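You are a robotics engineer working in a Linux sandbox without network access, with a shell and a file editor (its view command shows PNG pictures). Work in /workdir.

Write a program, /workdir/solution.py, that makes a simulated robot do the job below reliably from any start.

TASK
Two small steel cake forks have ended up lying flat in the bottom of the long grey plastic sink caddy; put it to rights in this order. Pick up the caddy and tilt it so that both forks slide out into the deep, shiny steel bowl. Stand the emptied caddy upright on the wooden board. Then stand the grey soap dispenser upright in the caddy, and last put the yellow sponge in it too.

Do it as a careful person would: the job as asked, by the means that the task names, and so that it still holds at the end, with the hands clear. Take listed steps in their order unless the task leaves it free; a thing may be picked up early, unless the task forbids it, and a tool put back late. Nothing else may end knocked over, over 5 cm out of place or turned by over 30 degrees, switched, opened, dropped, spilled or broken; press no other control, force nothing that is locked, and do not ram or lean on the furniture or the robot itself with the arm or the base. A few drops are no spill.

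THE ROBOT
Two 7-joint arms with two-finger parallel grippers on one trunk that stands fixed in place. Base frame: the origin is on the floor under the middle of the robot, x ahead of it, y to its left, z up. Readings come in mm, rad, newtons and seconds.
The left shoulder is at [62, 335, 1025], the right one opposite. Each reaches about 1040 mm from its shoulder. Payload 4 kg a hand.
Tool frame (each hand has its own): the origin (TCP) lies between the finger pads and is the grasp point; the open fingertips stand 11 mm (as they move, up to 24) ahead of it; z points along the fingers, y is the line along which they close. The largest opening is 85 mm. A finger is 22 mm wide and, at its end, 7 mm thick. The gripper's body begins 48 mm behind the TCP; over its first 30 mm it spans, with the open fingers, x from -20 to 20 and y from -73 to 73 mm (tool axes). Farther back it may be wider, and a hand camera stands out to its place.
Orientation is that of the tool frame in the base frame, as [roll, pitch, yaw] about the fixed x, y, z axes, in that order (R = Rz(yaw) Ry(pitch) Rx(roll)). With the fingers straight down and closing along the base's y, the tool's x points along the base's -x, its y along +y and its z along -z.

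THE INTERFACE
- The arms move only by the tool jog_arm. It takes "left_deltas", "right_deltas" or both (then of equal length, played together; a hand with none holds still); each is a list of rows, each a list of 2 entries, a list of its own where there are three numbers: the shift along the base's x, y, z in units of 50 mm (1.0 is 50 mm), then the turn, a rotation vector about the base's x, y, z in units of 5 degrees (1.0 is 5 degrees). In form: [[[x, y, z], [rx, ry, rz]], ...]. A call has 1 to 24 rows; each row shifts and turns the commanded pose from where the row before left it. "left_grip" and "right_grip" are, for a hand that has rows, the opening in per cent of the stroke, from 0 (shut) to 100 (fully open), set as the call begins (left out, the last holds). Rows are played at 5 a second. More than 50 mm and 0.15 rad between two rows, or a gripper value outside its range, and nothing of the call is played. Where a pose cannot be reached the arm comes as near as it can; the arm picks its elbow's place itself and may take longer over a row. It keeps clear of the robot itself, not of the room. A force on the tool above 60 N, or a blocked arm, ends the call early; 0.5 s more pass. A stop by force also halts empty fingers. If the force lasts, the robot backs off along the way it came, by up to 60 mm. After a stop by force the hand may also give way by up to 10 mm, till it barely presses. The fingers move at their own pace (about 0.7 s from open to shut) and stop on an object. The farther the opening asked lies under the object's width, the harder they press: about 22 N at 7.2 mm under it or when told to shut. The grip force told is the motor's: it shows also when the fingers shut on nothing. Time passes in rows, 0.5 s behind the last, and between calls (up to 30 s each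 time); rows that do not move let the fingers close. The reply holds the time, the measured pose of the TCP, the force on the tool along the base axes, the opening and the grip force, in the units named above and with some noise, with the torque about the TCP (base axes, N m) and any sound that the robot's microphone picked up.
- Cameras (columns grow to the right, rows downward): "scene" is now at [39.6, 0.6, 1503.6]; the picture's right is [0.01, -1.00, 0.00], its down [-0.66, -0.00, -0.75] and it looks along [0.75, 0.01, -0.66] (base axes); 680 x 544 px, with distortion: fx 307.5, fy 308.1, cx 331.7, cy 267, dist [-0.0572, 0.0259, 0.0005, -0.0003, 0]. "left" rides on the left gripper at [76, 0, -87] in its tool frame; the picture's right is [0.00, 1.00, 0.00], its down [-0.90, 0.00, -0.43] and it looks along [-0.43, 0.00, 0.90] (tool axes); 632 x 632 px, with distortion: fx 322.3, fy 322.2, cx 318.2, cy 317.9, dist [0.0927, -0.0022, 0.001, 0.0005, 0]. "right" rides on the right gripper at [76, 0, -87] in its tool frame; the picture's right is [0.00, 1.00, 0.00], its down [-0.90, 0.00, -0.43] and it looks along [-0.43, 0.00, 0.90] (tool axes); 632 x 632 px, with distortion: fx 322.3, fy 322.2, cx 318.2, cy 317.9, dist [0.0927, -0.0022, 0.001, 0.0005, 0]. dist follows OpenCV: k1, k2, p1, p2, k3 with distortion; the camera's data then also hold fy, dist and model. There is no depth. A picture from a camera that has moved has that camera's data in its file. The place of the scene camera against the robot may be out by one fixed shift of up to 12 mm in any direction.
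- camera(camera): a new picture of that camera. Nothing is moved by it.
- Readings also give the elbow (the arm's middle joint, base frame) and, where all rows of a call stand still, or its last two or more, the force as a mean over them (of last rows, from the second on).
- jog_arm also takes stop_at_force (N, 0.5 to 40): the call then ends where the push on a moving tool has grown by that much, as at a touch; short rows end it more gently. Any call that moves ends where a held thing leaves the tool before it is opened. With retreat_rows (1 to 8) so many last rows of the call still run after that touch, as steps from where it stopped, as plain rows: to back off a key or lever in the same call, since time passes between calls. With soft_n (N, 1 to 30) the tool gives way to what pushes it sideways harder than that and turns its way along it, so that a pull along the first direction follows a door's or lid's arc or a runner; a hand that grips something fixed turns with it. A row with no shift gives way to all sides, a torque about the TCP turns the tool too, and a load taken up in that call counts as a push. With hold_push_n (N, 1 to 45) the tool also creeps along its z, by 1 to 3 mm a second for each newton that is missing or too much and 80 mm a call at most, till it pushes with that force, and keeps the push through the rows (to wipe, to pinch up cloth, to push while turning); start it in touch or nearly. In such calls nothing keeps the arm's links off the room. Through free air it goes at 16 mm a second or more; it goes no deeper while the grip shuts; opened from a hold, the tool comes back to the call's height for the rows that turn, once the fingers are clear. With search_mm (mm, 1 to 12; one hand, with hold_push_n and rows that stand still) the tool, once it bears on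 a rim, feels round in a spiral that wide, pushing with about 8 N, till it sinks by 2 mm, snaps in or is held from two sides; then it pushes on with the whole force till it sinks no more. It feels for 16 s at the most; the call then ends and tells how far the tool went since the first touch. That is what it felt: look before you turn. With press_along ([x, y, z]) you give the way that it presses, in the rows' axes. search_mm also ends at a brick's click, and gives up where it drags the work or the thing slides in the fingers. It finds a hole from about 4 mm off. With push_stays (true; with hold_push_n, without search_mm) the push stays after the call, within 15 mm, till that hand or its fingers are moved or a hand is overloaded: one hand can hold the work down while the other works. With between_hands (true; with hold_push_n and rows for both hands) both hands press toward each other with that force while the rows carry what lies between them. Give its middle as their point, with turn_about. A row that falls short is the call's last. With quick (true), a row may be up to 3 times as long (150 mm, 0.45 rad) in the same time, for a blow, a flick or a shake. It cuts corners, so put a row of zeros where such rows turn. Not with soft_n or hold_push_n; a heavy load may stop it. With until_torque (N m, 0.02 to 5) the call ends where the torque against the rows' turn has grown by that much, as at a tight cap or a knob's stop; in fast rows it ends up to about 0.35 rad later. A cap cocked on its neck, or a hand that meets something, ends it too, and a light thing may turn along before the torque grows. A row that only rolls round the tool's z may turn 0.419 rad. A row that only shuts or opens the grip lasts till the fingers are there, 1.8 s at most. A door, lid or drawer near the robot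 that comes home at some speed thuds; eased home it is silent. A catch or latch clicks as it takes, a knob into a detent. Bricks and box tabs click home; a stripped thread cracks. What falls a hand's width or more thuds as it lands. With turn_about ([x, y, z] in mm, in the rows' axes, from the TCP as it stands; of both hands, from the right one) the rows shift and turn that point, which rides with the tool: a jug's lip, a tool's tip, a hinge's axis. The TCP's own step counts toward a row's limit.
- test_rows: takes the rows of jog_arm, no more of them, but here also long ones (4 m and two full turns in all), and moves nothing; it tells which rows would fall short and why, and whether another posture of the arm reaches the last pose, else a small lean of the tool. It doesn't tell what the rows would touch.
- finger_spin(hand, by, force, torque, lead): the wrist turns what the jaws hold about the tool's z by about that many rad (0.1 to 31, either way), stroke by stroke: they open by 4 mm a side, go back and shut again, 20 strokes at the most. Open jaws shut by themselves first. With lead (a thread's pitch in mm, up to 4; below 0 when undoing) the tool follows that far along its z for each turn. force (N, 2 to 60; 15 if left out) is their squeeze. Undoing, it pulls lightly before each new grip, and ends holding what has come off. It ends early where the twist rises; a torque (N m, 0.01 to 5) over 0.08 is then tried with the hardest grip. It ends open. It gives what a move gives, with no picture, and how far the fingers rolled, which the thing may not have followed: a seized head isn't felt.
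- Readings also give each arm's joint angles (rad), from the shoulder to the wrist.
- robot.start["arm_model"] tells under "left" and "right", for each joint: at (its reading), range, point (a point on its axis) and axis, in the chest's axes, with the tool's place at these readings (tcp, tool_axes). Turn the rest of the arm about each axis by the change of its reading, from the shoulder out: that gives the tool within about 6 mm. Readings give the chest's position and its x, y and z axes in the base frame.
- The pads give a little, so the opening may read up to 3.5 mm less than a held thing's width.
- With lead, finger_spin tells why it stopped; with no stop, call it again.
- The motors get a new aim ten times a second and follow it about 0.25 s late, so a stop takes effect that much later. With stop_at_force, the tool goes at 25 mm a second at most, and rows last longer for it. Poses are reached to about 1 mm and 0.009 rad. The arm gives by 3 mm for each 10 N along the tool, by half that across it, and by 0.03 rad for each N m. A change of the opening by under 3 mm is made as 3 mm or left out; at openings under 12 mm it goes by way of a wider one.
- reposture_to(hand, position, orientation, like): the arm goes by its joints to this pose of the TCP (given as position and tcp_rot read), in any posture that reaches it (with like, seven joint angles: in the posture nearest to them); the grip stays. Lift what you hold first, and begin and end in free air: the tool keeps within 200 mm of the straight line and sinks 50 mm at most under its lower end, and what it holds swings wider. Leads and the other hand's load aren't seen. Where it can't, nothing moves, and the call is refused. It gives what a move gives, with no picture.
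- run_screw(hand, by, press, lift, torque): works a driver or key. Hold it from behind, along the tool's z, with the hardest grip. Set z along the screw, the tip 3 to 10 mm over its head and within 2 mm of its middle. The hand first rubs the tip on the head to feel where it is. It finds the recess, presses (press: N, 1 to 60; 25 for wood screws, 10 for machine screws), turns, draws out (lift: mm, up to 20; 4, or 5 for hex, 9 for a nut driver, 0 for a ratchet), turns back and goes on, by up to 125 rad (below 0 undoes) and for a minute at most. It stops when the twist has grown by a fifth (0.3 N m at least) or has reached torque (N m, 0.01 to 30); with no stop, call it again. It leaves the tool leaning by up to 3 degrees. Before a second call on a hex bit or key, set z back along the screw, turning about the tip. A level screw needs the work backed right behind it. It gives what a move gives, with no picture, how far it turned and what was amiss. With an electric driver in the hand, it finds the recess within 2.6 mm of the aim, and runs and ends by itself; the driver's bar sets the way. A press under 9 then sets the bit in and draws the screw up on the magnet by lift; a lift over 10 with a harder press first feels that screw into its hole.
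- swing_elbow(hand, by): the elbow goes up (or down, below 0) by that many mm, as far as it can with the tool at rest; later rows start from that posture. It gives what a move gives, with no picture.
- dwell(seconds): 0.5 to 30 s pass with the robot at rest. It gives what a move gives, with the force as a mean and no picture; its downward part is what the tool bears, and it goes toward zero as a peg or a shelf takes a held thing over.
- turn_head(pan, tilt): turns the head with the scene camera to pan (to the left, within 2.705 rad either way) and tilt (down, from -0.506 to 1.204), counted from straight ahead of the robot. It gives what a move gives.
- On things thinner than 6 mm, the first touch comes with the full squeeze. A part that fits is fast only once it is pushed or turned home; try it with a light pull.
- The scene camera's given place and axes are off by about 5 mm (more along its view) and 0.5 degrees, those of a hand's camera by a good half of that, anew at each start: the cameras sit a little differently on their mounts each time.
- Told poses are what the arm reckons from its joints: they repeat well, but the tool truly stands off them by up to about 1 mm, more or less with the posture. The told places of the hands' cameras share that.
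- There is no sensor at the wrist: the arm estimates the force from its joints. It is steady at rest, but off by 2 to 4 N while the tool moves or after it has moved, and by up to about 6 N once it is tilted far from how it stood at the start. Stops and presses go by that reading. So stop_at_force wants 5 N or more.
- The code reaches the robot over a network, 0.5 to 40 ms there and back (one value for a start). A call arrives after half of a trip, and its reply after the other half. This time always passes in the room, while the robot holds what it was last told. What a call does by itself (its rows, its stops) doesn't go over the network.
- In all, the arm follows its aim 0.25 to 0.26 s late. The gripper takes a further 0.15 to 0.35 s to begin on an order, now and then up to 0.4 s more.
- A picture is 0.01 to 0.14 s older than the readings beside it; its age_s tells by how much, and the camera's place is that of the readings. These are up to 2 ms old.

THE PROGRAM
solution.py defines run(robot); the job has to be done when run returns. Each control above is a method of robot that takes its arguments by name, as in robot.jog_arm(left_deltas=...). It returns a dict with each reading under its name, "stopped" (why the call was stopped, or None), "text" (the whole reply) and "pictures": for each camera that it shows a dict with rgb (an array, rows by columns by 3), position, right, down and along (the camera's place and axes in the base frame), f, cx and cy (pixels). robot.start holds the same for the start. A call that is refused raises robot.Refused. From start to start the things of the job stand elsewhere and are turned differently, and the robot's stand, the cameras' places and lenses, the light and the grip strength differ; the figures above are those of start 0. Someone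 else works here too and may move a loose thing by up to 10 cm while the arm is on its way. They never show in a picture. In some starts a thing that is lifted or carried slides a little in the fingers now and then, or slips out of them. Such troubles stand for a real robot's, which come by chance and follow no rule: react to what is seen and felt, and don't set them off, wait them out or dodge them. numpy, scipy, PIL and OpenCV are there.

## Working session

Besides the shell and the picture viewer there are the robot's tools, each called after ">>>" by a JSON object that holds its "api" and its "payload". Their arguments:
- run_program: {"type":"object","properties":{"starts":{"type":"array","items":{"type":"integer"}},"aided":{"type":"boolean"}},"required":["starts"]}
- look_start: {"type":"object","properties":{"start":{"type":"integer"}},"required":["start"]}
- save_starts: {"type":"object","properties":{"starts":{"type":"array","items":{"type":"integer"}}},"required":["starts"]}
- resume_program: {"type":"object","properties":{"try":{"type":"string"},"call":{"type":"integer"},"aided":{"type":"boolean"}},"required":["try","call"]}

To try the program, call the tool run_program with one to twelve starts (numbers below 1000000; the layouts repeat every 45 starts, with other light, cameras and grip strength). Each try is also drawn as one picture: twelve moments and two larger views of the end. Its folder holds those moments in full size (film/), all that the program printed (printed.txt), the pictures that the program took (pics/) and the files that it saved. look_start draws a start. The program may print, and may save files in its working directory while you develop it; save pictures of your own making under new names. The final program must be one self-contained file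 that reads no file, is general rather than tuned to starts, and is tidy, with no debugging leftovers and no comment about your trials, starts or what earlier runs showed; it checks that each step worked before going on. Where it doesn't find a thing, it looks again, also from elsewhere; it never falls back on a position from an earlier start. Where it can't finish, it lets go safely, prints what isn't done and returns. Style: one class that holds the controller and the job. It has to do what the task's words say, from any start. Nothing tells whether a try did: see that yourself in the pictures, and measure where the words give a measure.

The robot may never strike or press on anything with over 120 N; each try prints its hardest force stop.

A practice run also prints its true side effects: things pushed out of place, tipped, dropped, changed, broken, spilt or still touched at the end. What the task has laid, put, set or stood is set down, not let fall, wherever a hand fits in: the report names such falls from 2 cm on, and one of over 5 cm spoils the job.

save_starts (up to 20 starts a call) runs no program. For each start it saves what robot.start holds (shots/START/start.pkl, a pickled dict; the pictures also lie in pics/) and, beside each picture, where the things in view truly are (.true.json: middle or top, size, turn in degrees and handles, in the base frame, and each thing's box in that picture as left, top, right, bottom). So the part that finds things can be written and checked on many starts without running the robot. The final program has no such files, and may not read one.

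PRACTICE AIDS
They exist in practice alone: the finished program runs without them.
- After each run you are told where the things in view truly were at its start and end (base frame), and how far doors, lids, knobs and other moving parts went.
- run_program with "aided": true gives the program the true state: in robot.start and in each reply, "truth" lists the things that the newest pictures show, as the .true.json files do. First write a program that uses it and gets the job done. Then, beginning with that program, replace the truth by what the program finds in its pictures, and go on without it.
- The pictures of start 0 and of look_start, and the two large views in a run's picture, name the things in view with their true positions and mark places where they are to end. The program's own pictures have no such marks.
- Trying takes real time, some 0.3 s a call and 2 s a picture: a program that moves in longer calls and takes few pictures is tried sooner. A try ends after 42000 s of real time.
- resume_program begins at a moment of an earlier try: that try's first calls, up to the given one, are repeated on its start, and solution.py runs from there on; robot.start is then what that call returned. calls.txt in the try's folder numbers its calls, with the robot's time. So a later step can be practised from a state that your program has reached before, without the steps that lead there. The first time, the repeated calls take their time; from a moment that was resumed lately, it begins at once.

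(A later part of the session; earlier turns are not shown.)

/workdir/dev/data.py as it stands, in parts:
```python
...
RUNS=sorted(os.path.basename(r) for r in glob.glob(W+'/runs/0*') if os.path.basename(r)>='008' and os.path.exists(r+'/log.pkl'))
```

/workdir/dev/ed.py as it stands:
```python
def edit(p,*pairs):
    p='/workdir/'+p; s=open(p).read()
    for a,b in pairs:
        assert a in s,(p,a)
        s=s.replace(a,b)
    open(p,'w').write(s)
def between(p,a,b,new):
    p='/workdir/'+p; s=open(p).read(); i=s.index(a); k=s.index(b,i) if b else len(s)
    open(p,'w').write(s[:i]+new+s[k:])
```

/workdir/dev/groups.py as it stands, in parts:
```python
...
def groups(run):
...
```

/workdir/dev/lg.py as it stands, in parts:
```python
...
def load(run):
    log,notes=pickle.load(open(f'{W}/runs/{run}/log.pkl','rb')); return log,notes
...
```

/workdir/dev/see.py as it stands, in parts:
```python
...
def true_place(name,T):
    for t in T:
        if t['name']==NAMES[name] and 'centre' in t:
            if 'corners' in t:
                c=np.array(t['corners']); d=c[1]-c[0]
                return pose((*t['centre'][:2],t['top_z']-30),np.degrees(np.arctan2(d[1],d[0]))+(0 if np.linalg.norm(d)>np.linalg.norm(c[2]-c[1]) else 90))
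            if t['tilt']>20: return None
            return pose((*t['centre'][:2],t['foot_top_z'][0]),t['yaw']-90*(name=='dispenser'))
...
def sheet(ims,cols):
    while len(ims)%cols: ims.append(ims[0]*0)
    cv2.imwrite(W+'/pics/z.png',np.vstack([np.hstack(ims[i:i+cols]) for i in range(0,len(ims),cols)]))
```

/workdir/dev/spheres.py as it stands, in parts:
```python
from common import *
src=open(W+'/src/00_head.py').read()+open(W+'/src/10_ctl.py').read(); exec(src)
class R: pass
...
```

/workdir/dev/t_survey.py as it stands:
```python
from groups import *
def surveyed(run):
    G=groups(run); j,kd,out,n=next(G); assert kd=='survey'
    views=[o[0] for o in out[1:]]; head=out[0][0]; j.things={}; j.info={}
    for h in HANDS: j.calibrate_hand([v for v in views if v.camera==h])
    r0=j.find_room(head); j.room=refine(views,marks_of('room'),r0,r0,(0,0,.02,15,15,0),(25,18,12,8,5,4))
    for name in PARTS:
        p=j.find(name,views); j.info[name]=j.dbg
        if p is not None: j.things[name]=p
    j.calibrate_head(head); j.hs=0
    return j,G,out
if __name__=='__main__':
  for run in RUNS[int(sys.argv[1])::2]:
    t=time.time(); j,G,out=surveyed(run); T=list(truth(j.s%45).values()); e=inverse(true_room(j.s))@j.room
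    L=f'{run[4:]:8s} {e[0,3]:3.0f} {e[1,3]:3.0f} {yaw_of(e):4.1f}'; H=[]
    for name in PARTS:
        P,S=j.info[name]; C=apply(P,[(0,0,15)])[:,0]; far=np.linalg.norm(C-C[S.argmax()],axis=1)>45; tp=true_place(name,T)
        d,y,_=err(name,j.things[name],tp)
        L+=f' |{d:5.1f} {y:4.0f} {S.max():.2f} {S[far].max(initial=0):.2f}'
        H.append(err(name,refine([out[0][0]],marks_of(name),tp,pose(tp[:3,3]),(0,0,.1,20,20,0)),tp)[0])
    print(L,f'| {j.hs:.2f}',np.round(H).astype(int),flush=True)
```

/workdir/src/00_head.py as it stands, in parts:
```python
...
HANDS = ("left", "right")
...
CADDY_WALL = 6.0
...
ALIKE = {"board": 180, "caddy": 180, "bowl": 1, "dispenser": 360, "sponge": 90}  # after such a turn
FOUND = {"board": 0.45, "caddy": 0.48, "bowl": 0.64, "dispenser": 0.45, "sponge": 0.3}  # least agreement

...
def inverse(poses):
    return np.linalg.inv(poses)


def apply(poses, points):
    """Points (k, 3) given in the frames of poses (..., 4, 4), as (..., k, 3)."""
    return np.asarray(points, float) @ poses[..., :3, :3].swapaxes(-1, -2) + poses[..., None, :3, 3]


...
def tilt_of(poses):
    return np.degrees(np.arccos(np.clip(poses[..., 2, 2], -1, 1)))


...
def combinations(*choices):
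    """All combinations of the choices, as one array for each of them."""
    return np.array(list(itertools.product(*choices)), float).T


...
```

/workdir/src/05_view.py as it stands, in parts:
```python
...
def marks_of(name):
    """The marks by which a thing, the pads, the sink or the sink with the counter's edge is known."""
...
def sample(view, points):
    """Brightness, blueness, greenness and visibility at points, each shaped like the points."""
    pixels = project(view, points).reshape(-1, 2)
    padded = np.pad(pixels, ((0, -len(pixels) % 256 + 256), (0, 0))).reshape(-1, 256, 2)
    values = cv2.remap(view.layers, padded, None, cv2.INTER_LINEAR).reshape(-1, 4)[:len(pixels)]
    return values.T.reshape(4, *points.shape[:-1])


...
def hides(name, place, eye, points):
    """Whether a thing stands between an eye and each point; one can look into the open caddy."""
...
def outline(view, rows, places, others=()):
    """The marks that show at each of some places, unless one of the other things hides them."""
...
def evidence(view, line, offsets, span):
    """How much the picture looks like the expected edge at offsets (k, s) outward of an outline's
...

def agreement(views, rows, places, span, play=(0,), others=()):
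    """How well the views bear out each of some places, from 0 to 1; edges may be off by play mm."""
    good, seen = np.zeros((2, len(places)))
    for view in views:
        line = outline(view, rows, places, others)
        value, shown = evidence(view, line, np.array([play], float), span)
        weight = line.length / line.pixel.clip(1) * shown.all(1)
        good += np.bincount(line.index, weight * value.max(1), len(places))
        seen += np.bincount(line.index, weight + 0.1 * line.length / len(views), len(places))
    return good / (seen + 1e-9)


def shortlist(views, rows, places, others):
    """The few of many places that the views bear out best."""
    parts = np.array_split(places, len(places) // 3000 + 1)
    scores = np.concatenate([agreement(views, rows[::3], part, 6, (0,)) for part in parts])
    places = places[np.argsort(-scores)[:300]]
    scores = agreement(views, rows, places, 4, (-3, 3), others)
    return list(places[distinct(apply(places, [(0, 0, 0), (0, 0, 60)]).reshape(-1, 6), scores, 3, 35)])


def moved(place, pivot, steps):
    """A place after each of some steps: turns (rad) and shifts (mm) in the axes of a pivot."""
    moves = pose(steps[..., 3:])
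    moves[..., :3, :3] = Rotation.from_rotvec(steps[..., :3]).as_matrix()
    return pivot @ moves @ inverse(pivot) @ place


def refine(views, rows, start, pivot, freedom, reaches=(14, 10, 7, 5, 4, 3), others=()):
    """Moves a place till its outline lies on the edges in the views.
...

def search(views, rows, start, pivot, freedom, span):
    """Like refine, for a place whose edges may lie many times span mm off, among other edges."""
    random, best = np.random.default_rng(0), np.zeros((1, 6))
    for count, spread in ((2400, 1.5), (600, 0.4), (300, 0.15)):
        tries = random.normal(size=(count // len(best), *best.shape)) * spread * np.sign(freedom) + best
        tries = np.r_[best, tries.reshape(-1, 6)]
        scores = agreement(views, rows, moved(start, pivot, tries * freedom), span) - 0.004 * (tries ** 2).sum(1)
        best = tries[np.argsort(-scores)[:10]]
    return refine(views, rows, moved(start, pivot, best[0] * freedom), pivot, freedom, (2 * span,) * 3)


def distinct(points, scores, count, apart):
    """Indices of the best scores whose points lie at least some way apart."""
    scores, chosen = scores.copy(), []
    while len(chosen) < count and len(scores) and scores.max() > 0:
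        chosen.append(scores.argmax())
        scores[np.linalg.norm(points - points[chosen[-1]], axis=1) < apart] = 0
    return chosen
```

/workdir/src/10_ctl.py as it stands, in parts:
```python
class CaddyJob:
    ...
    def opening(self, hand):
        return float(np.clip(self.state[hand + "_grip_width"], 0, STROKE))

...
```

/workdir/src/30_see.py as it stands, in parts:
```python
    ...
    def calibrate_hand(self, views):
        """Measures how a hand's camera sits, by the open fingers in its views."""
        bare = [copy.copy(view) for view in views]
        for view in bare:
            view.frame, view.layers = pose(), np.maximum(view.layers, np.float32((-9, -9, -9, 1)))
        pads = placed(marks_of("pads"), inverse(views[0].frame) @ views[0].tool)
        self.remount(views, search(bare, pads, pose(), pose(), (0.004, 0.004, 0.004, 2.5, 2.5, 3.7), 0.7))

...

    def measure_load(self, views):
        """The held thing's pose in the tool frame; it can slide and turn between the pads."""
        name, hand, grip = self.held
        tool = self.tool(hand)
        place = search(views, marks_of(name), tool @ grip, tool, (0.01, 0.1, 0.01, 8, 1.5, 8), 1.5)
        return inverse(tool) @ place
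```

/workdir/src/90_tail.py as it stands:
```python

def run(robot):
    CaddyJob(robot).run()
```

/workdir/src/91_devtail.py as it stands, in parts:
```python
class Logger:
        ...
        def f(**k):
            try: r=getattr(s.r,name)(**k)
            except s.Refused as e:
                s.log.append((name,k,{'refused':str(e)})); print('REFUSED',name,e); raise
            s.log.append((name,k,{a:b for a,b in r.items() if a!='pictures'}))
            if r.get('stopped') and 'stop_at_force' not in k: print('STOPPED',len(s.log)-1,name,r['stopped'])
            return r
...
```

View /workdir/pics/z.png

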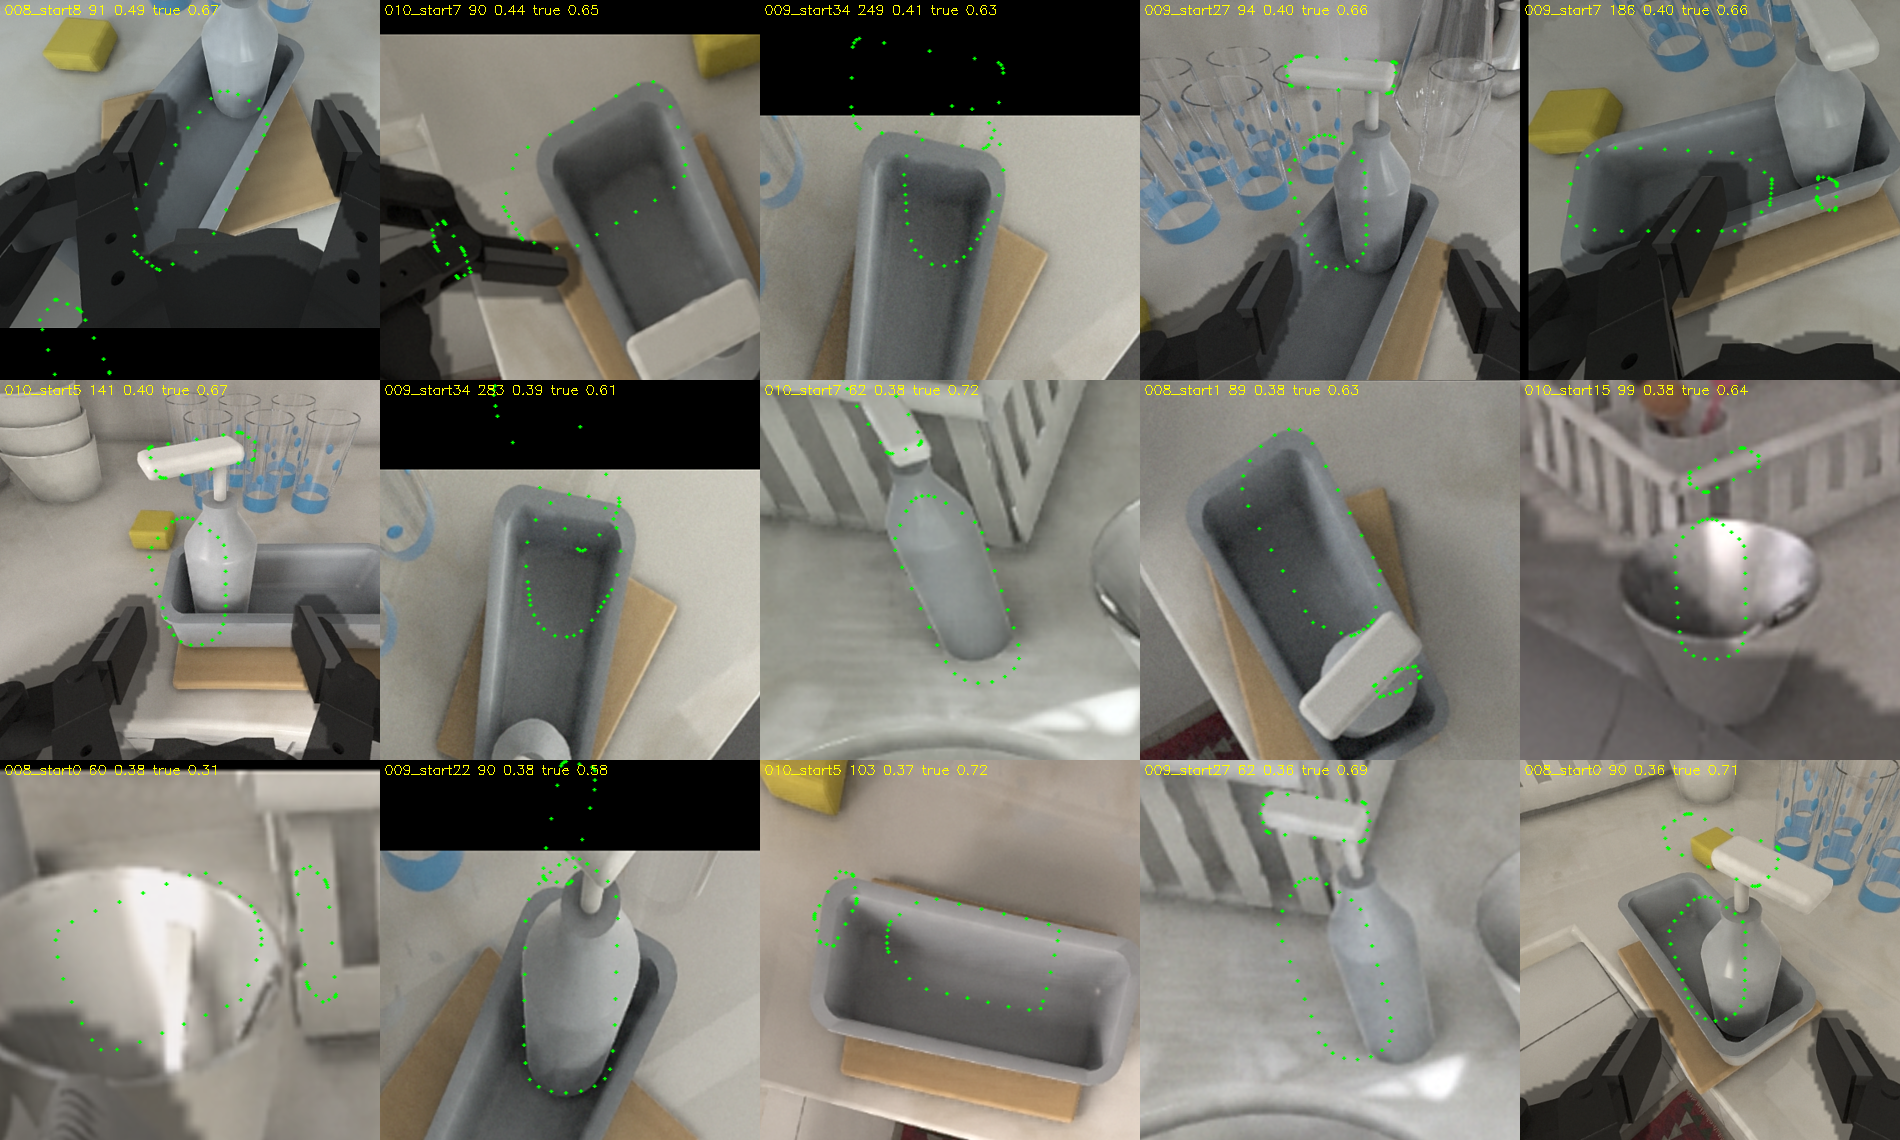

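```bash
cd /workdir/dev; export OMP_NUM_THREADS=1; python3 - <<'EOF'
from ed import *
between('src/05_view.py','def agreement(','def shortlist(','''def tally(views, rows, places, span, play=(0,), others=()):
    """For each of some places: how much of its outline the views bear out, how much of it shows in
    them, and how long it is; edges may be off by play mm."""
    sums = np.zeros((3, len(places)))
    for view in views:
        line = outline(view, rows, places, others)
        value, shown = evidence(view, line, np.array([play], float), span)
        weight = line.length / line.pixel.clip(1) * shown.all(1)
        sums += [np.bincount(line.index, part, len(places))
                 for part in (weight * value.max(1), weight, line.length / len(views))]
    return sums


def agreement(views, rows, places, span, play=(0,), others=()):
    """How well the views bear out each of some places, from 0 to 1."""
    good, seen, whole = tally(views, rows, places, span, play, others)
    return good / (seen + 0.1 * whole + 1e-9)


''')
between('src/05_view.py','def search(','def distinct(','''def search(views, rows, start, pivot, freedom, span, others=()):
    """Like refine, for a place whose edges may lie many times span mm off, among other edges."""
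    random, best = np.random.default_rng(0), np.zeros((1, 6))
    for count, spread in ((2400, 1.5), (600, 0.4), (300, 0.15)):
        tries = random.normal(size=(count // len(best), *best.shape)) * spread * np.sign(freedom) + best
        tries = np.r_[best, tries.reshape(-1, 6)]
        good, seen, _ = tally(views, rows, moved(start, pivot, tries * freedom), span, others=others)
        best = tries[np.argsort(1.5 * (tries ** 2).sum(1) + 0.3 * seen - good)[:10]]
    return refine(views, rows, moved(start, pivot, best[0] * freedom), pivot, freedom, (2 * span,) * 3, others)


''')
between('src/30_see.py','    def measure_load(',None,'''    def measure_load(self, views):
        """The held thing's pose in the tool frame; it can slide and turn between the pads."""
        name, hand, grip = self.held
        tool, rows = self.tool(hand), marks_of(name)
        if name == "dispenser":  # its pump blocks the view of the hand that holds it
            views = [view for view in views if view.camera != hand]
        places = np.array([tool @ grip] * 2)
        places[1] = search(views, rows, places[0], tool, (0.01, 0.07, 0.01, 10, 1, 10), 2.5)
        good, seen, _ = tally(views, rows, places, 2.5, (-1.5, 1.5))
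        self.dbg = places, good, seen
        gain = np.diff(good - 0.3 * seen)[0]
        return inverse(tool) @ places[int(gain > 5 + 0.05 * seen[0])]

    def sees_forks(self, place, view):
        """Whether something narrow, bright and less blue than the caddy shows on its floor."""
        floor = apply(place, combinations(range(-88, 89), range(-32, 33), (CADDY_WALL + 1,)).T)
        bright, blue, _, shown = sample(view, floor).reshape(4, 177, 65)
        shown = (shown > 0.99) & ~hides("caddy", place, view.frame[:3, 3], floor).reshape(shown.shape)
        ridges = cv2.morphologyEx(np.where(shown, bright, 9).astype(np.float32), cv2.MORPH_TOPHAT, np.ones((17, 17)))
        self.dbg = bright, blue, shown, ridges
        return (shown & (ridges > 0.25) & (blue < 0.1)).sum()
''')
edit('src/00_head.py',('"dispenser": 0.45,','"dispenser": 0.5,'))
EOF
cat > t_forks.py <<'EOF'
from t_survey import *
R=[]
for run in RUNS[int(sys.argv[1])::2]:
    G=groups(run); j,kd,out,n=next(G)
    for h in HANDS: j.calibrate_hand([x[0] for x in out if x[4]==h])
    for j,kd,out,n in G:
        v,rgb,T,i,cam=out[0]
        if j.held and j.held[0]=='caddy' and kd in('measure_load','forks'): P=j.tool(j.held[1])@j.held[2]
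        elif kd=='inspect' and cam!='scene' and not j.things['dispenser'][2,3]>905: P=true_place('caddy',T)
        elif kd=='close_on' and j.opening(cam)<40: P=true_place('caddy',T)
        else: continue
        if P is None: continue
        F=[apply(inverse(P),[t['centre']])[0] for t in T if t['name']=='cake fork' and 'centre' in t]; nf=sum(abs(f[0])<95 and abs(f[1])<40 and -10<f[2]<40 for f in F)
        a=j.sees_forks(P,v); b,bl,sh,rid=j.dbg
        R.append((run,i,kd,nf,int(a),int((sh&(rid>.25)).sum()),int(sh.sum()),round(tilt_of(P)),cv2.resize(rgb,(316,316))))
pickle.dump(R,open(f'/tmp/fk{sys.argv[1]}.pkl','wb'))
EOF
(python t_forks.py 0 > /tmp/a.txt 2>&1 & python t_forks.py 1 > /tmp/b.txt 2>&1; wait); cat /tmp/a.txt /tmp/b.txt; cat > t_fk2.py <<'EOF'
from see import *
R=sum([pickle.load(open(f'/tmp/fk{k}.pkl','rb')) for k in(0,1)],[])
Y=sorted([r for r in R if r[3]],key=lambda r:r[4]); N=sorted([r for r in R if not r[3]],key=lambda r:-r[4]); print(len(Y),len(N))
for r in Y[:8]+N[:10]: print(r[:8])
print(np.percentile([r[4] for r in Y],(10,50)),np.percentile([r[4] for r in N],(50,90)),sorted(r[6] for r in R if r[2] in('inspect','forks'))[:8])
ims=[]
for r in Y[:8]+N[:10]: im=r[8][...,::-1].copy(); cv2.putText(im,f'{r[0]} {r[1]} n{r[3]} {r[4]}',(3,14),0,.45,(0,255,255)); ims.append(im)
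sheet(ims,6)
EOF
python t_fk2.py
```

```text
192 102
('009_start34', 226, 'measure_load', np.int64(1), 411, 1732, 9400, 72)
('008_start8', 40, 'measure_load', np.int64(2), 520, 1534, 8894, 88)
('009_start34', 224, 'measure_load', np.int64(1), 553, 1781, 9851, 1)
('009_start22', 43, 'measure_load', np.int64(2), 570, 1063, 9121, 88)
('009_start34', 232, 'measure_load', np.int64(1), 594, 1675, 9332, 88)
('009_start34', 91, 'measure_load', np.int64(1), 655, 791, 9785, 88)
('009_start7', 87, 'measure_load', np.int64(1), 697, 930, 9906, 88)
('009_start7', 95, 'forks', np.int64(1), 712, 840, 9814, 118)
('009_start31', 31, 'measure_load', np.int64(0), 2056, 2474, 9991, 1)
('009_start31', 71, 'measure_load', np.int64(0), 1972, 2580, 10021, 1)
('008_start30', 43, 'measure_load', 0, 99, 184, 9685, 118)
('008_start30', 44, 'forks', 0, 88, 172, 9681, 118)
('009_start31', 104, 'measure_load', 0, 75, 133, 10022, 118)
('009_start31', 105, 'forks', 0, 72, 134, 10021, 118)
('008_start16', 41, 'measure_load', 0, 50, 69, 9773, 118)
('010_start2', 62, 'forks', np.int64(0), 50, 180, 10004, 118)
('010_start2', 61, 'measure_load', np.int64(0), 49, 150, 10004, 118)
('008_start16', 42, 'forks', 0, 45, 62, 9773, 118)
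[ 767.2 1968.5] [ 0.  33.5] [6116, 6265, 6488, 6768, 8533, 8783, 9078, 9273]
```

View /workdir/pics/z.png

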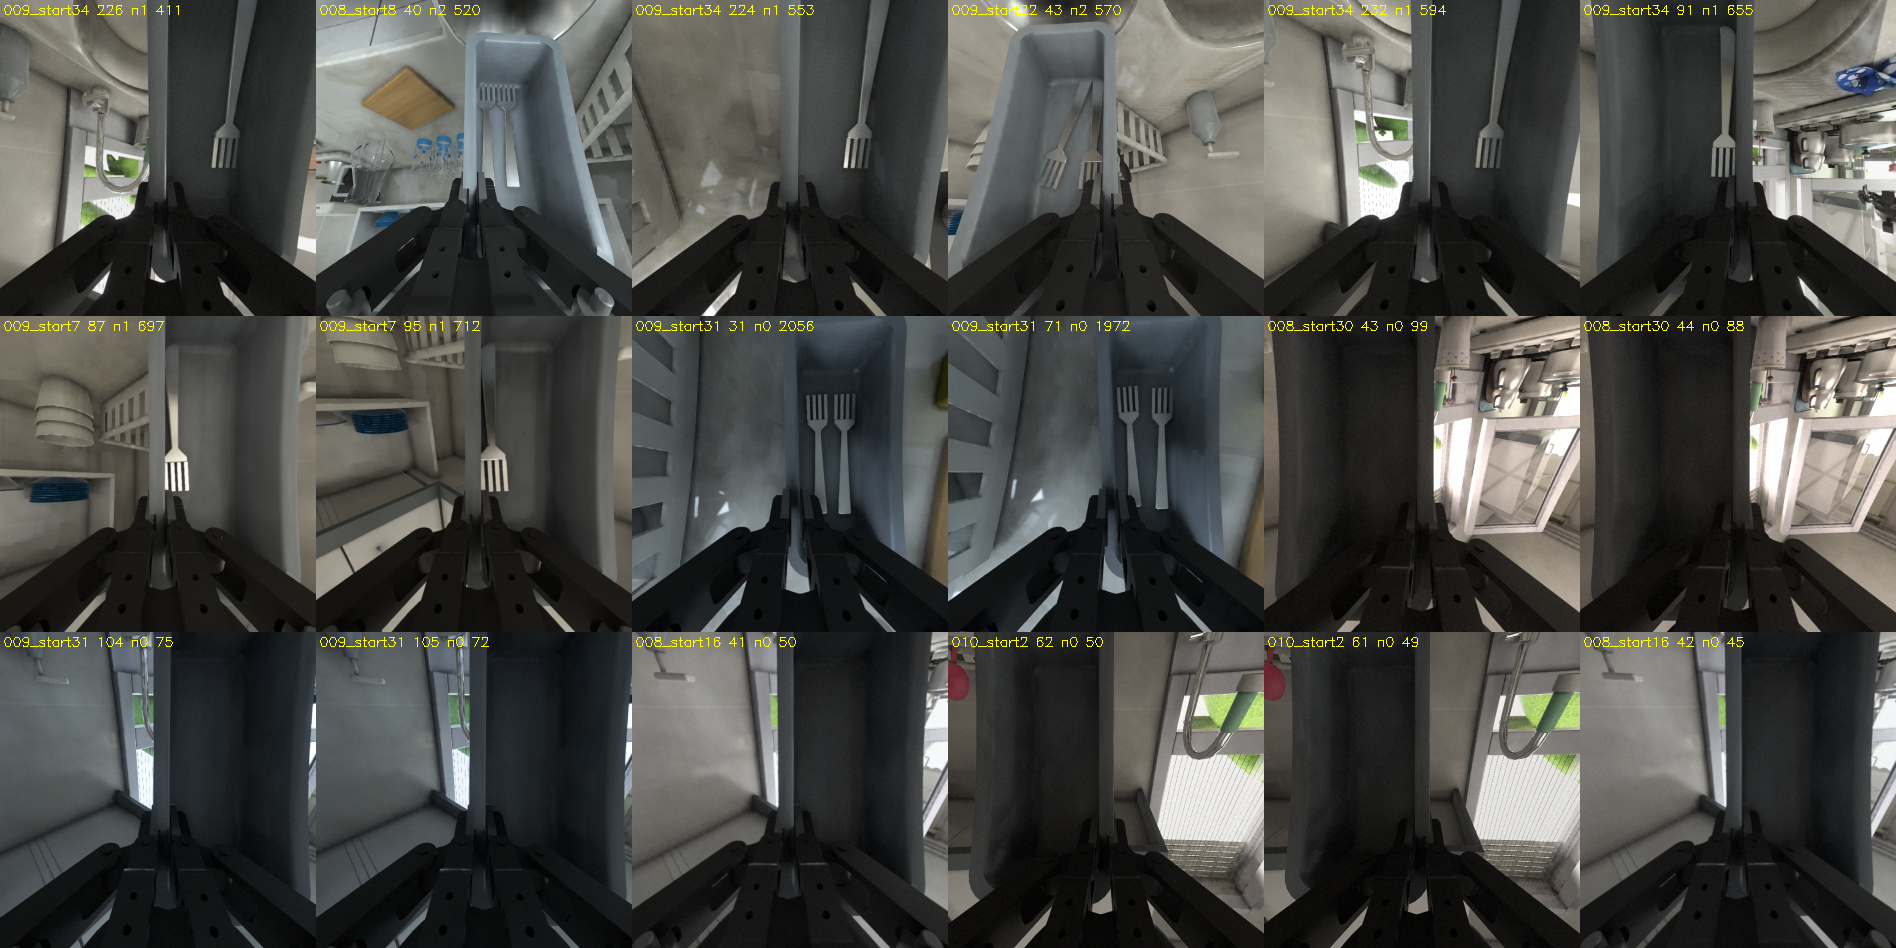

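```bash
cd /workdir && ls && cat build.sh && ls src dev && wc -l src/* && cat src/00_head.py
```

```text
build.sh
dev
pics
runs
shots
solution.py
src
start0
#!/bin/sh
cd /workdir/src
case $1 in
aided) cat 00_head.py 10_ctl.py 20_plan.py 30_aided.py 40_job.py 91_devtail.py ;;
dev) cat 00_head.py 05_view.py 10_ctl.py 20_plan.py 30_see.py 40_job.py 91_devtail.py ;;
final) cat 00_head.py 05_view.py 10_ctl.py 20_plan.py 30_see.py 40_job.py 90_tail.py ;;
esac > ../solution.py
dev:
base.py
cab.py
common.py
data.py
dbg1.py
dbg2.py
dbg3.py
dbg4.py
dbg5.py
dbg6.py
ed.py
fake.py
fitik.py
forks.py
groups.py
hand.py
hand2.py
jumps.py
kin.py
lg.py
lg2.py
log.pkl
meas.py
mont.py
ortho.py
ov.py
overlay.py
plantest.py
runfake.sh
see.py
spheres.py
summ.py
t_all.py
t_all2.py
t_cal.py
t_close.py
t_col.py
t_collect.py
t_fing.py
t_fk2.py
t_forks.py
t_fp.py
t_learn.py
t_rep.py
t_rim.py
t_room.py
t_room2.py
t_roomfit.py
t_shape.py
t_show.py
t_slide.py
t_survey.py
t_vw.py
topview.py
v1.py
v2.py
v3.py
v4.py
v5.py
vis.py

src:
00_head.py
05_view.py
10_ctl.py
20_plan.py
30_aided.py
30_see.py
40_job.py
90_tail.py
91_devtail.py
  306 src/00_head.py
  260 src/05_view.py
  156 src/10_ctl.py
  306 src/20_plan.py
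   34 src/30_aided.py
  137 src/30_see.py
  299 src/40_job.py
    3 src/90_tail.py
   21 src/91_devtail.py
 1522 total
"""Empty the sink caddy into the steel bowl, stand it on the board and stock it.

Lengths are in mm. A pose is a 4x4 matrix in the base frame; a thing's own frame
has its origin in the middle of its foot, x along its length and z up.
"""
import collections
import copy
import functools
import itertools
import types

import cv2
import numpy as np
from scipy import spatial
from scipy.spatial.transform import Rotation

HANDS = ("left", "right")
CAMERAS = ("scene", *HANDS)
COUNTER = 900.0
STROKE = 85.0

# Sizes of the things: length, width, height.
CADDY = (204.0, 90.0, 55.0)
CADDY_INSIDE = (188.0, 73.0)
CADDY_WALL = 6.0
BOARD = (190.0, 145.0, 12.0)
SPONGE = (50.0, 50.0, 30.0)
BOWL_RADIUS, BOWL_HEIGHT = 73.0, 111.0
BOTTLE_PROFILE = ((0.0, 28.0), (80.0, 28.0), (114.0, 12.0), (125.0, 12.0))  # height, radius

# How edges look: the middle and half range of the blueness inside them, the same for the
# greenness, the step in each that counts as plain, and the weights of that step in hue, of a step
# to brighter inside and of any step in brightness. The counter's own colour counts as neutral.
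LOOKS = {
    "grey": (0.08, 0.2, 0.0, 0.12, 0.04, np.inf, 0.85, 0.0, 0.15),
    "hollow": (0.2, 0.18, 0.0, 0.12, np.inf, np.inf, 0.0, -0.6, 0.0),
    "pale": (0.12, 0.11, 0.0, 0.12, 0.06, np.inf, 0.35, 0.0, 0.65),
    "wood": (-0.5, 0.38, 0.03, 0.15, -0.2, np.inf, 0.8, 0.0, 0.2),
    "yellow": (-0.95, 0.75, 0.4, 0.3, np.inf, 0.15, 0.85, 0.0, 0.15),
    "white": (0.0, 0.11, 0.0, 0.12, np.inf, np.inf, 0.0, 0.75, 0.25),
    "dark": (0.0, 9.0, 0.0, 9.0, np.inf, np.inf, 0.0, -1.0, 0.0),
    "light": (0.0, 9.0, 0.0, 9.0, np.inf, np.inf, 0.0, 1.0, 0.0),
    "any": (0.0, 9.0, 0.0, 9.0, np.inf, np.inf, 0.0, 0.0, 1.0),
}
# The convex parts of each thing: a look, then rings of length, width, corner radius, height (, x).
PARTS = {
    "board": (("wood", (189, 144, 1, 0), (189, 144, 1, 10)),),
    "caddy": (("grey", (186, 74, 12.5, 0), (205, 92, 18, 55)),),
    "bowl": (("any", (72, 72, 36, 0), (114, 114, 57, 40), (147, 147, 73.5, 111)),),
    "dispenser": (("pale", (52, 52, 26, 0), (55, 55, 27.5, 15), (55, 55, 27.5, 90), (20, 20, 10, 112)),
                  ("white", (56, 20, 3, 151, 17), (56, 20, 3, 159.5, 17))),
    "sponge": (("yellow", (50, 50, 3.5, 0), (50, 50, 3.5, 29.5)),),
}
RIMS = {"caddy": ("hollow", (183, 72, 9, 53)), "bowl": ("any", (147, 147, 73.5, 111))}
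# The edges of an open finger's pad that its hand's camera sees, as a line in the tool frame.
PAD = ((-10.8, 42.3, -16.4), (-10.8, 42.3, 11.3), (9.1, 42.3, 10.3), (9.1, 50, 10.3), (9.1, 50, -24.2),
       (9.1, 44.9, -24.2), (9.1, 44.9, 10.3))
# The ways in which each thing can lie: the height at which its colour shows, the headings worth
# trying, and its pose (position, yaw, pitch, roll) over the point under its middle.
LIES = {
    "board": ((12, range(0, 180, 6), ()),),
    "caddy": ((30, range(0, 180, 6), ()),),
    "bowl": ((60, (0,), ()),),
    "dispenser": ((50, range(0, 360, 45), ()), (28, range(0, 360, 10), ((-50, 0, 28), 0, 90))),
    "sponge": ((20, range(0, 90, 15), ()), (30, range(0, 180, 15), ((0, 15, 25), 0, 0, 90))),
}
ALIKE = {"board": 180, "caddy": 180, "bowl": 1, "dispenser": 360, "sponge": 90}  # after such a turn
FOUND = {"board": 0.45, "caddy": 0.48, "bowl": 0.64, "dispenser": 0.5, "sponge": 0.3}  # least agreement

# What each thing fills, as upright blocks: x0, x1, y0, y1, z0, z1, corner radius.
SOLIDS = {
    "caddy": ((-102, 102, 36, 45, 0, 55, 0), (-102, 102, -45, -36, 0, 55, 0),
              (93, 102, -45, 45, 0, 55, 0), (-102, -93, -45, 45, 0, 55, 0),
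              (-95, 95, -38, 38, 0, 9, 0)),
    "bowl": ((-60, 60, -60, 60, 0, 55, 60), (-75, 75, -75, 75, 55, 111, 75)),
    "board": ((-95, 95, -73, 73, 0, 12, 0),),
    "sponge": ((-26, 26, -26, 26, 0, 30, 0),),
    "dispenser": ((-28, 28, -28, 28, 0, 88, 28), (-22, 22, -22, 22, 88, 104, 22),
                  (-15, 15, -15, 15, 104, 146, 15), (-13, 47, -12, 12, 146, 162, 5)),
}

# The kitchen's fittings, in a frame at the inner corner of the counter's edge with x across
# the sink's run and y along it. Where that frame lies is measured anew from the pictures.
SINK = (265.0, 348.0, 180.0)  # x, y, radius
WORKTOP = ((0, 600, -600, 1200, 0, 900, 0), (-900, 600, -600, 0, 0, 900, 0))
FITTINGS = (
    (580, 700, -700, 1200, 0, 2500, 0), (-900, 700, -700, -575, 0, 2500, 0),  # walls
    (265, 600, -600, 315, 1372, 2500, 0), (-900, 600, -600, -278, 1372, 2500, 0),  # wall units
    (235, 600, -600, 315, 1480, 2500, 0), (-900, 600, -600, -250, 1480, 2500, 0),  # their handles
    (-560, 360, -600, -410, 1090, 1400, 0),  # shelf
    (272, 600, -385, 10, 900, 1025, 15), (305, 420, -120, -5, 900, 1100, 40),  # rack, spoons
    (140, 272, -440, -308, 900, 1065, 66),  # stacked bowls
    (-270, -20, -490, -303, 900, 1035, 30), (-395, -319, -288, -212, 900, 1030, 38),  # glasses
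    (-570, -355, -560, -255, 900, 1125, 40),  # jug
    (-695, -580, -295, -178, 900, 965, 57),  # cup and saucer
    (478, 528, 352, 404, 900, 1200, 25), (300, 520, 360, 402, 1110, 1215, 20),  # tap
    (298, 345, 362, 408, 1040, 1130, 23),  # spout
    (480, 516, 305, 360, 938, 974, 5), (404, 500, 298, 319, 950, 976, 8),  # lever
    (410, 580, 560, 740, 900, 1150, 80), (20, 240, 590, 830, 900, 960, 30),  # plant, cloth
    (0, 600, 800, 1200, 900, 1000, 0), (90, 330, 880, 1200, 900, 1120, 50),  # hob, pot
)
UNSEEN = ((0, 600, -600, 600, 900, 1065, 0), (-600, 600, -600, 0, 900, 1065, 0))
SURVEY = ((110, -70, 930), (-130, -130, 920), (400, 150, 950),  # points to look at, in this order
          (180, 120, 930), (120, -230, 920), (-330, -110, 920), (270, 360, 900), (60, 400, 900))
TRUNK = ((-150, 115, -400, 400, 0, 900, 20), (-130, 110, -110, 110, 900, 1620, 90))

# Openings of the fingers for each thing: to come with, to squeeze it, and the least that shows
# that it is held; then by how much they open to let it go.
Hold = collections.namedtuple("Hold", "wide squeeze least release")
HOLDS = {"caddy": Hold(30, 0, 2.5, 22), "dispenser": Hold(76, 0, 17, 18), "sponge": Hold(80, 33, 25, 12)}
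STANDOFF = 100.0  # how far back along the fingers a grasp begins and ends
CARRY_HEIGHTS = (75, 150, 215)
POUR_TILTS = (78, 88, 98, 108, 118)
SHAKE_TILTS = (118, 108, 98, 88, 78, 88, 98, 108, 118, 128, 118)
POUR_BACK = 88.0  # the end of the caddy's floor stays this far short of the bowl's middle
POUR_GAP = 12.0
FORK_ROOM = -42.0  # a fork that stands in the far end reaches to here; the fingers stay behind it
DISPENSER_SEAT = 54.0  # from the middle of the caddy
WRIST = 310.0  # the wrist joint lies this far behind the TCP
EASY_REACH, FULL_REACH = 690.0, 730.0  # from the shoulder to the wrist
UNFIT = 1000.0  # a plan that costs this much collides or is out of reach


class GiveUp(Exception):
    """A step cannot be finished."""


class Mishap(Exception):
    """An attempt went wrong, but the step can be tried again."""


def pose(position=(0, 0, 0), yaw=0.0, pitch=0.0, roll=0.0):
    """Poses from positions and angles in degrees; the arguments broadcast."""
    position = np.asarray(position, float)
    angles = np.stack(np.broadcast_arrays(roll, pitch, yaw, position[..., 0])[:3], -1)
    out = np.zeros(angles.shape[:-1] + (4, 4))
    turns = Rotation.from_euler("xyz", angles.reshape(-1, 3), degrees=True).as_matrix()
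    out[..., :3, :3] = turns.reshape(angles.shape + (3,))
    out[..., :3, 3] = position
    out[..., 3, 3] = 1
    return out


def tool_pose(position, heading, lean):
    """A hand leaning from the vertical toward a heading; its camera is on the heading's side."""
    return pose(position, heading, -np.asarray(lean, float), 180.0)


def inverse(poses):
    return np.linalg.inv(poses)


def apply(poses, points):
    """Points (k, 3) given in the frames of poses (..., 4, 4), as (..., k, 3)."""
    return np.asarray(points, float) @ poses[..., :3, :3].swapaxes(-1, -2) + poses[..., None, :3, 3]


def shifted(poses, shift):
    out = np.array(poses)
    out[..., :3, 3] += shift
    return out


def yaw_of(poses):
    return np.degrees(np.arctan2(poses[..., 1, 0], poses[..., 0, 0]))


def tilt_of(poses):
    return np.degrees(np.arccos(np.clip(poses[..., 2, 2], -1, 1)))


def turn_between(a, b):
    """Rotation vectors, about the base's axes, that take the poses a to the poses b."""
    turn = b[..., :3, :3] @ a[..., :3, :3].swapaxes(-1, -2)
    return Rotation.from_matrix(turn.reshape(-1, 3, 3)).as_rotvec().reshape(turn.shape[:-1])


def glide(a, b, steps, long_way=False):
    """The poses (..., steps, 4, 4) after a, up to b, shifting and turning evenly."""
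    a, b = np.broadcast_arrays(a, b)
    turn = turn_between(a, b)
    angle = np.linalg.norm(turn, axis=-1, keepdims=True) + 1e-9
    turn = turn * np.where(np.asarray(long_way)[..., None], 1 - 2 * np.pi / angle, 1)
    share = np.arange(1, steps + 1)[:, None] / steps
    part = turn[..., None, :] * share
    turns = Rotation.from_rotvec(part.reshape(-1, 3)).as_matrix().reshape(part.shape + (3,))
    out = np.repeat(a[..., None, :, :], steps, -3)
    out[..., :3, :3] = turns @ out[..., :3, :3]
    out[..., :3, 3] += (b - a)[..., None, :3, 3] * share
    return out


def combinations(*choices):
    """All combinations of the choices, as one array for each of them."""
    return np.array(list(itertools.product(*choices)), float).T


def blocks(frame, bounds):
    """Rows of x, y, cosine, sine, half length, half width, corner radius, bottom, top."""
    bounds = np.array(bounds, float)
    middle = apply(frame, np.c_[bounds[:, 0:2].mean(1), bounds[:, 2:4].mean(1), bounds[:, 4]])
    yaw = np.full(len(bounds), np.radians(yaw_of(frame)))
    return np.c_[middle[:, :2], np.cos(yaw), np.sin(yaw), np.diff(bounds[:, 0:2]) / 2,
                 np.diff(bounds[:, 2:4]) / 2, bounds[:, 6], bounds[:, 4:6] + frame[2, 3]]


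def around(centres, radii):
    return [(x - r, x + r, y - r, y + r, z - r, z + r, r) for (x, y, z), r in zip(centres, radii)]


def clearance(centres, radii, obstacles):
    """The smallest gap between spheres (n, k, 3) and blocks, for each of the n."""
    gap = np.full(len(centres), 200.0)
    low, high = centres.min(0) - radii[:, None], centres.max(0) + radii[:, None]
    for x, y, cos, sin, long, wide, corner, bottom, top in obstacles:
        reach = np.abs([[cos, sin], [sin, cos]]) @ (long, wide)
        near = ((low < (x + reach[0] + 60, y + reach[1] + 60, top + 60))
                & (high > (x - reach[0] - 60, y - reach[1] - 60, bottom - 60))).all(1)
        if not near.any():
            continue
        dx, dy, z = np.moveaxis(centres[:, near] - (x, y, 0), -1, 0)
        u = np.abs(dx * cos + dy * sin) - long + corner
        v = np.abs(dy * cos - dx * sin) - wide + corner
        flat = np.hypot(u.clip(0), v.clip(0)) + np.maximum(u, v).clip(None, 0) - corner
        high_by = np.maximum(bottom - z, z - top)
        away = np.hypot(flat.clip(0), high_by.clip(0)) + np.maximum(flat, high_by).clip(None, 0)
        gap = np.minimum(gap, (away - radii[near]).min(1))
    return gap


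def on_counter(points, margin):
    """Whether points, given in the kitchen's frame, lie over the counter and not over the sink."""
    x, y = points[..., 0], points[..., 1]
    return (np.maximum(x, -y) > margin) & (np.hypot(x - SINK[0], y - SINK[1]) > SINK[2] + margin)


def fingertip(opening):
    """How far the fingertips stand ahead of the TCP."""
    return np.sqrt(57.1 ** 2 - (opening / 2 - 4.9) ** 2) - 32.0


def hand_spheres(opening):
    """Spheres (x, y, z, radius) in the tool frame that cover the hand and its camera."""
    tip, half = fingertip(opening), opening / 2
    spheres = [(0, 0, -68, 20), (0, 0, -112, 42), (0, 0, -155, 45), (0, 0, -205, 47),
               (0, 0, -255, 48), (0, 0, -308, 60), (83, 0, -98, 28), (52, 0, -116, 13),
               (58, 0, -155, 22)]
    for side in (-1, 1):
        spheres += [(x, side * (half + 3.5), tip - back, 3.8)
                    for x in (-7.5, 7.5) for back in (3.5, 14, 25)]
        spheres += [(x, side * (half + 7), tip - 36, 7) for x in (-6, 6)]
        spheres += [(0, side * (half + 13), tip - 52, 15), (0, side * 25, -68, 20),
                    (0, side * (46 + opening / 7), -66, 17), (0, side * 50, -86, 18),
                    (58, side * 30, -155, 20), (-48, side * 8, -93, 15), (-48, side * 8, -111, 15)]
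    return np.array(spheres, float)


def load_spheres(name):
    """Spheres (x, y, z, radius) in a thing's frame that outline it while it is carried."""
    if name == "caddy":
        return np.c_[combinations((-92, -46, 0, 46, 92), (-35, 35), (10, 45)).T, np.full(20, 10.0)]
    if name == "sponge":
        return np.c_[combinations((-22, 22), (-22, 22), (4, 26)).T, np.full(8, 4.0)]
    return np.array([(0, 0, 18, 28), (0, 0, 70, 28), (0, 0, 112, 18), (0, 0, 152, 13),
                     (34, 0, 152, 13)], float)


def width_between_pads(name, grips):
    if name == "sponge":
        return np.abs(grips[..., 1, :3]).round() @ SPONGE - 3
    return np.full(grips.shape[:-2], CADDY_WALL if name == "caddy" else 2 * BOTTLE_PROFILE[0][1])


def lowest(places, name):
    spheres = load_spheres(name)
    if name == "dispenser":
        return np.minimum(places[..., 2, 3], apply(places, spheres[:, :3])[..., 2].min(-1) - 18)
    return (apply(places, spheres[:, :3])[..., 2] - spheres[:, 3]).min(-1)


def solid(name, place):
    """The blocks that a thing fills, also when it lies on its side."""
    if tilt_of(place) < 20:
        return blocks(place, SOLIDS[name])
    spheres = load_spheres(name)
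    return blocks(pose(), around(apply(place, spheres[:, :3]), spheres[:, 3]))


def raised(places, name, floor):
    """The places, moved up or down until the thing's lowest point is at the floor."""
    return shifted(places, (floor - lowest(places, name))[..., None] * (0, 0, 1))


def cheapest(cost, count):
    order = np.argsort(cost)[:count]
    return order[cost[order] < UNFIT]


def backed(tools, distance):
    return tools @ pose((0, 0, -distance))


def best_of_each(cost, groups, count):
    """Indices of the lowest costs within each of some equal runs."""
    cost = cost.reshape(groups, -1)
    return (np.argsort(cost, axis=1)[:, :count] + cost.shape[1] * np.arange(groups)[:, None]).ravel()
```

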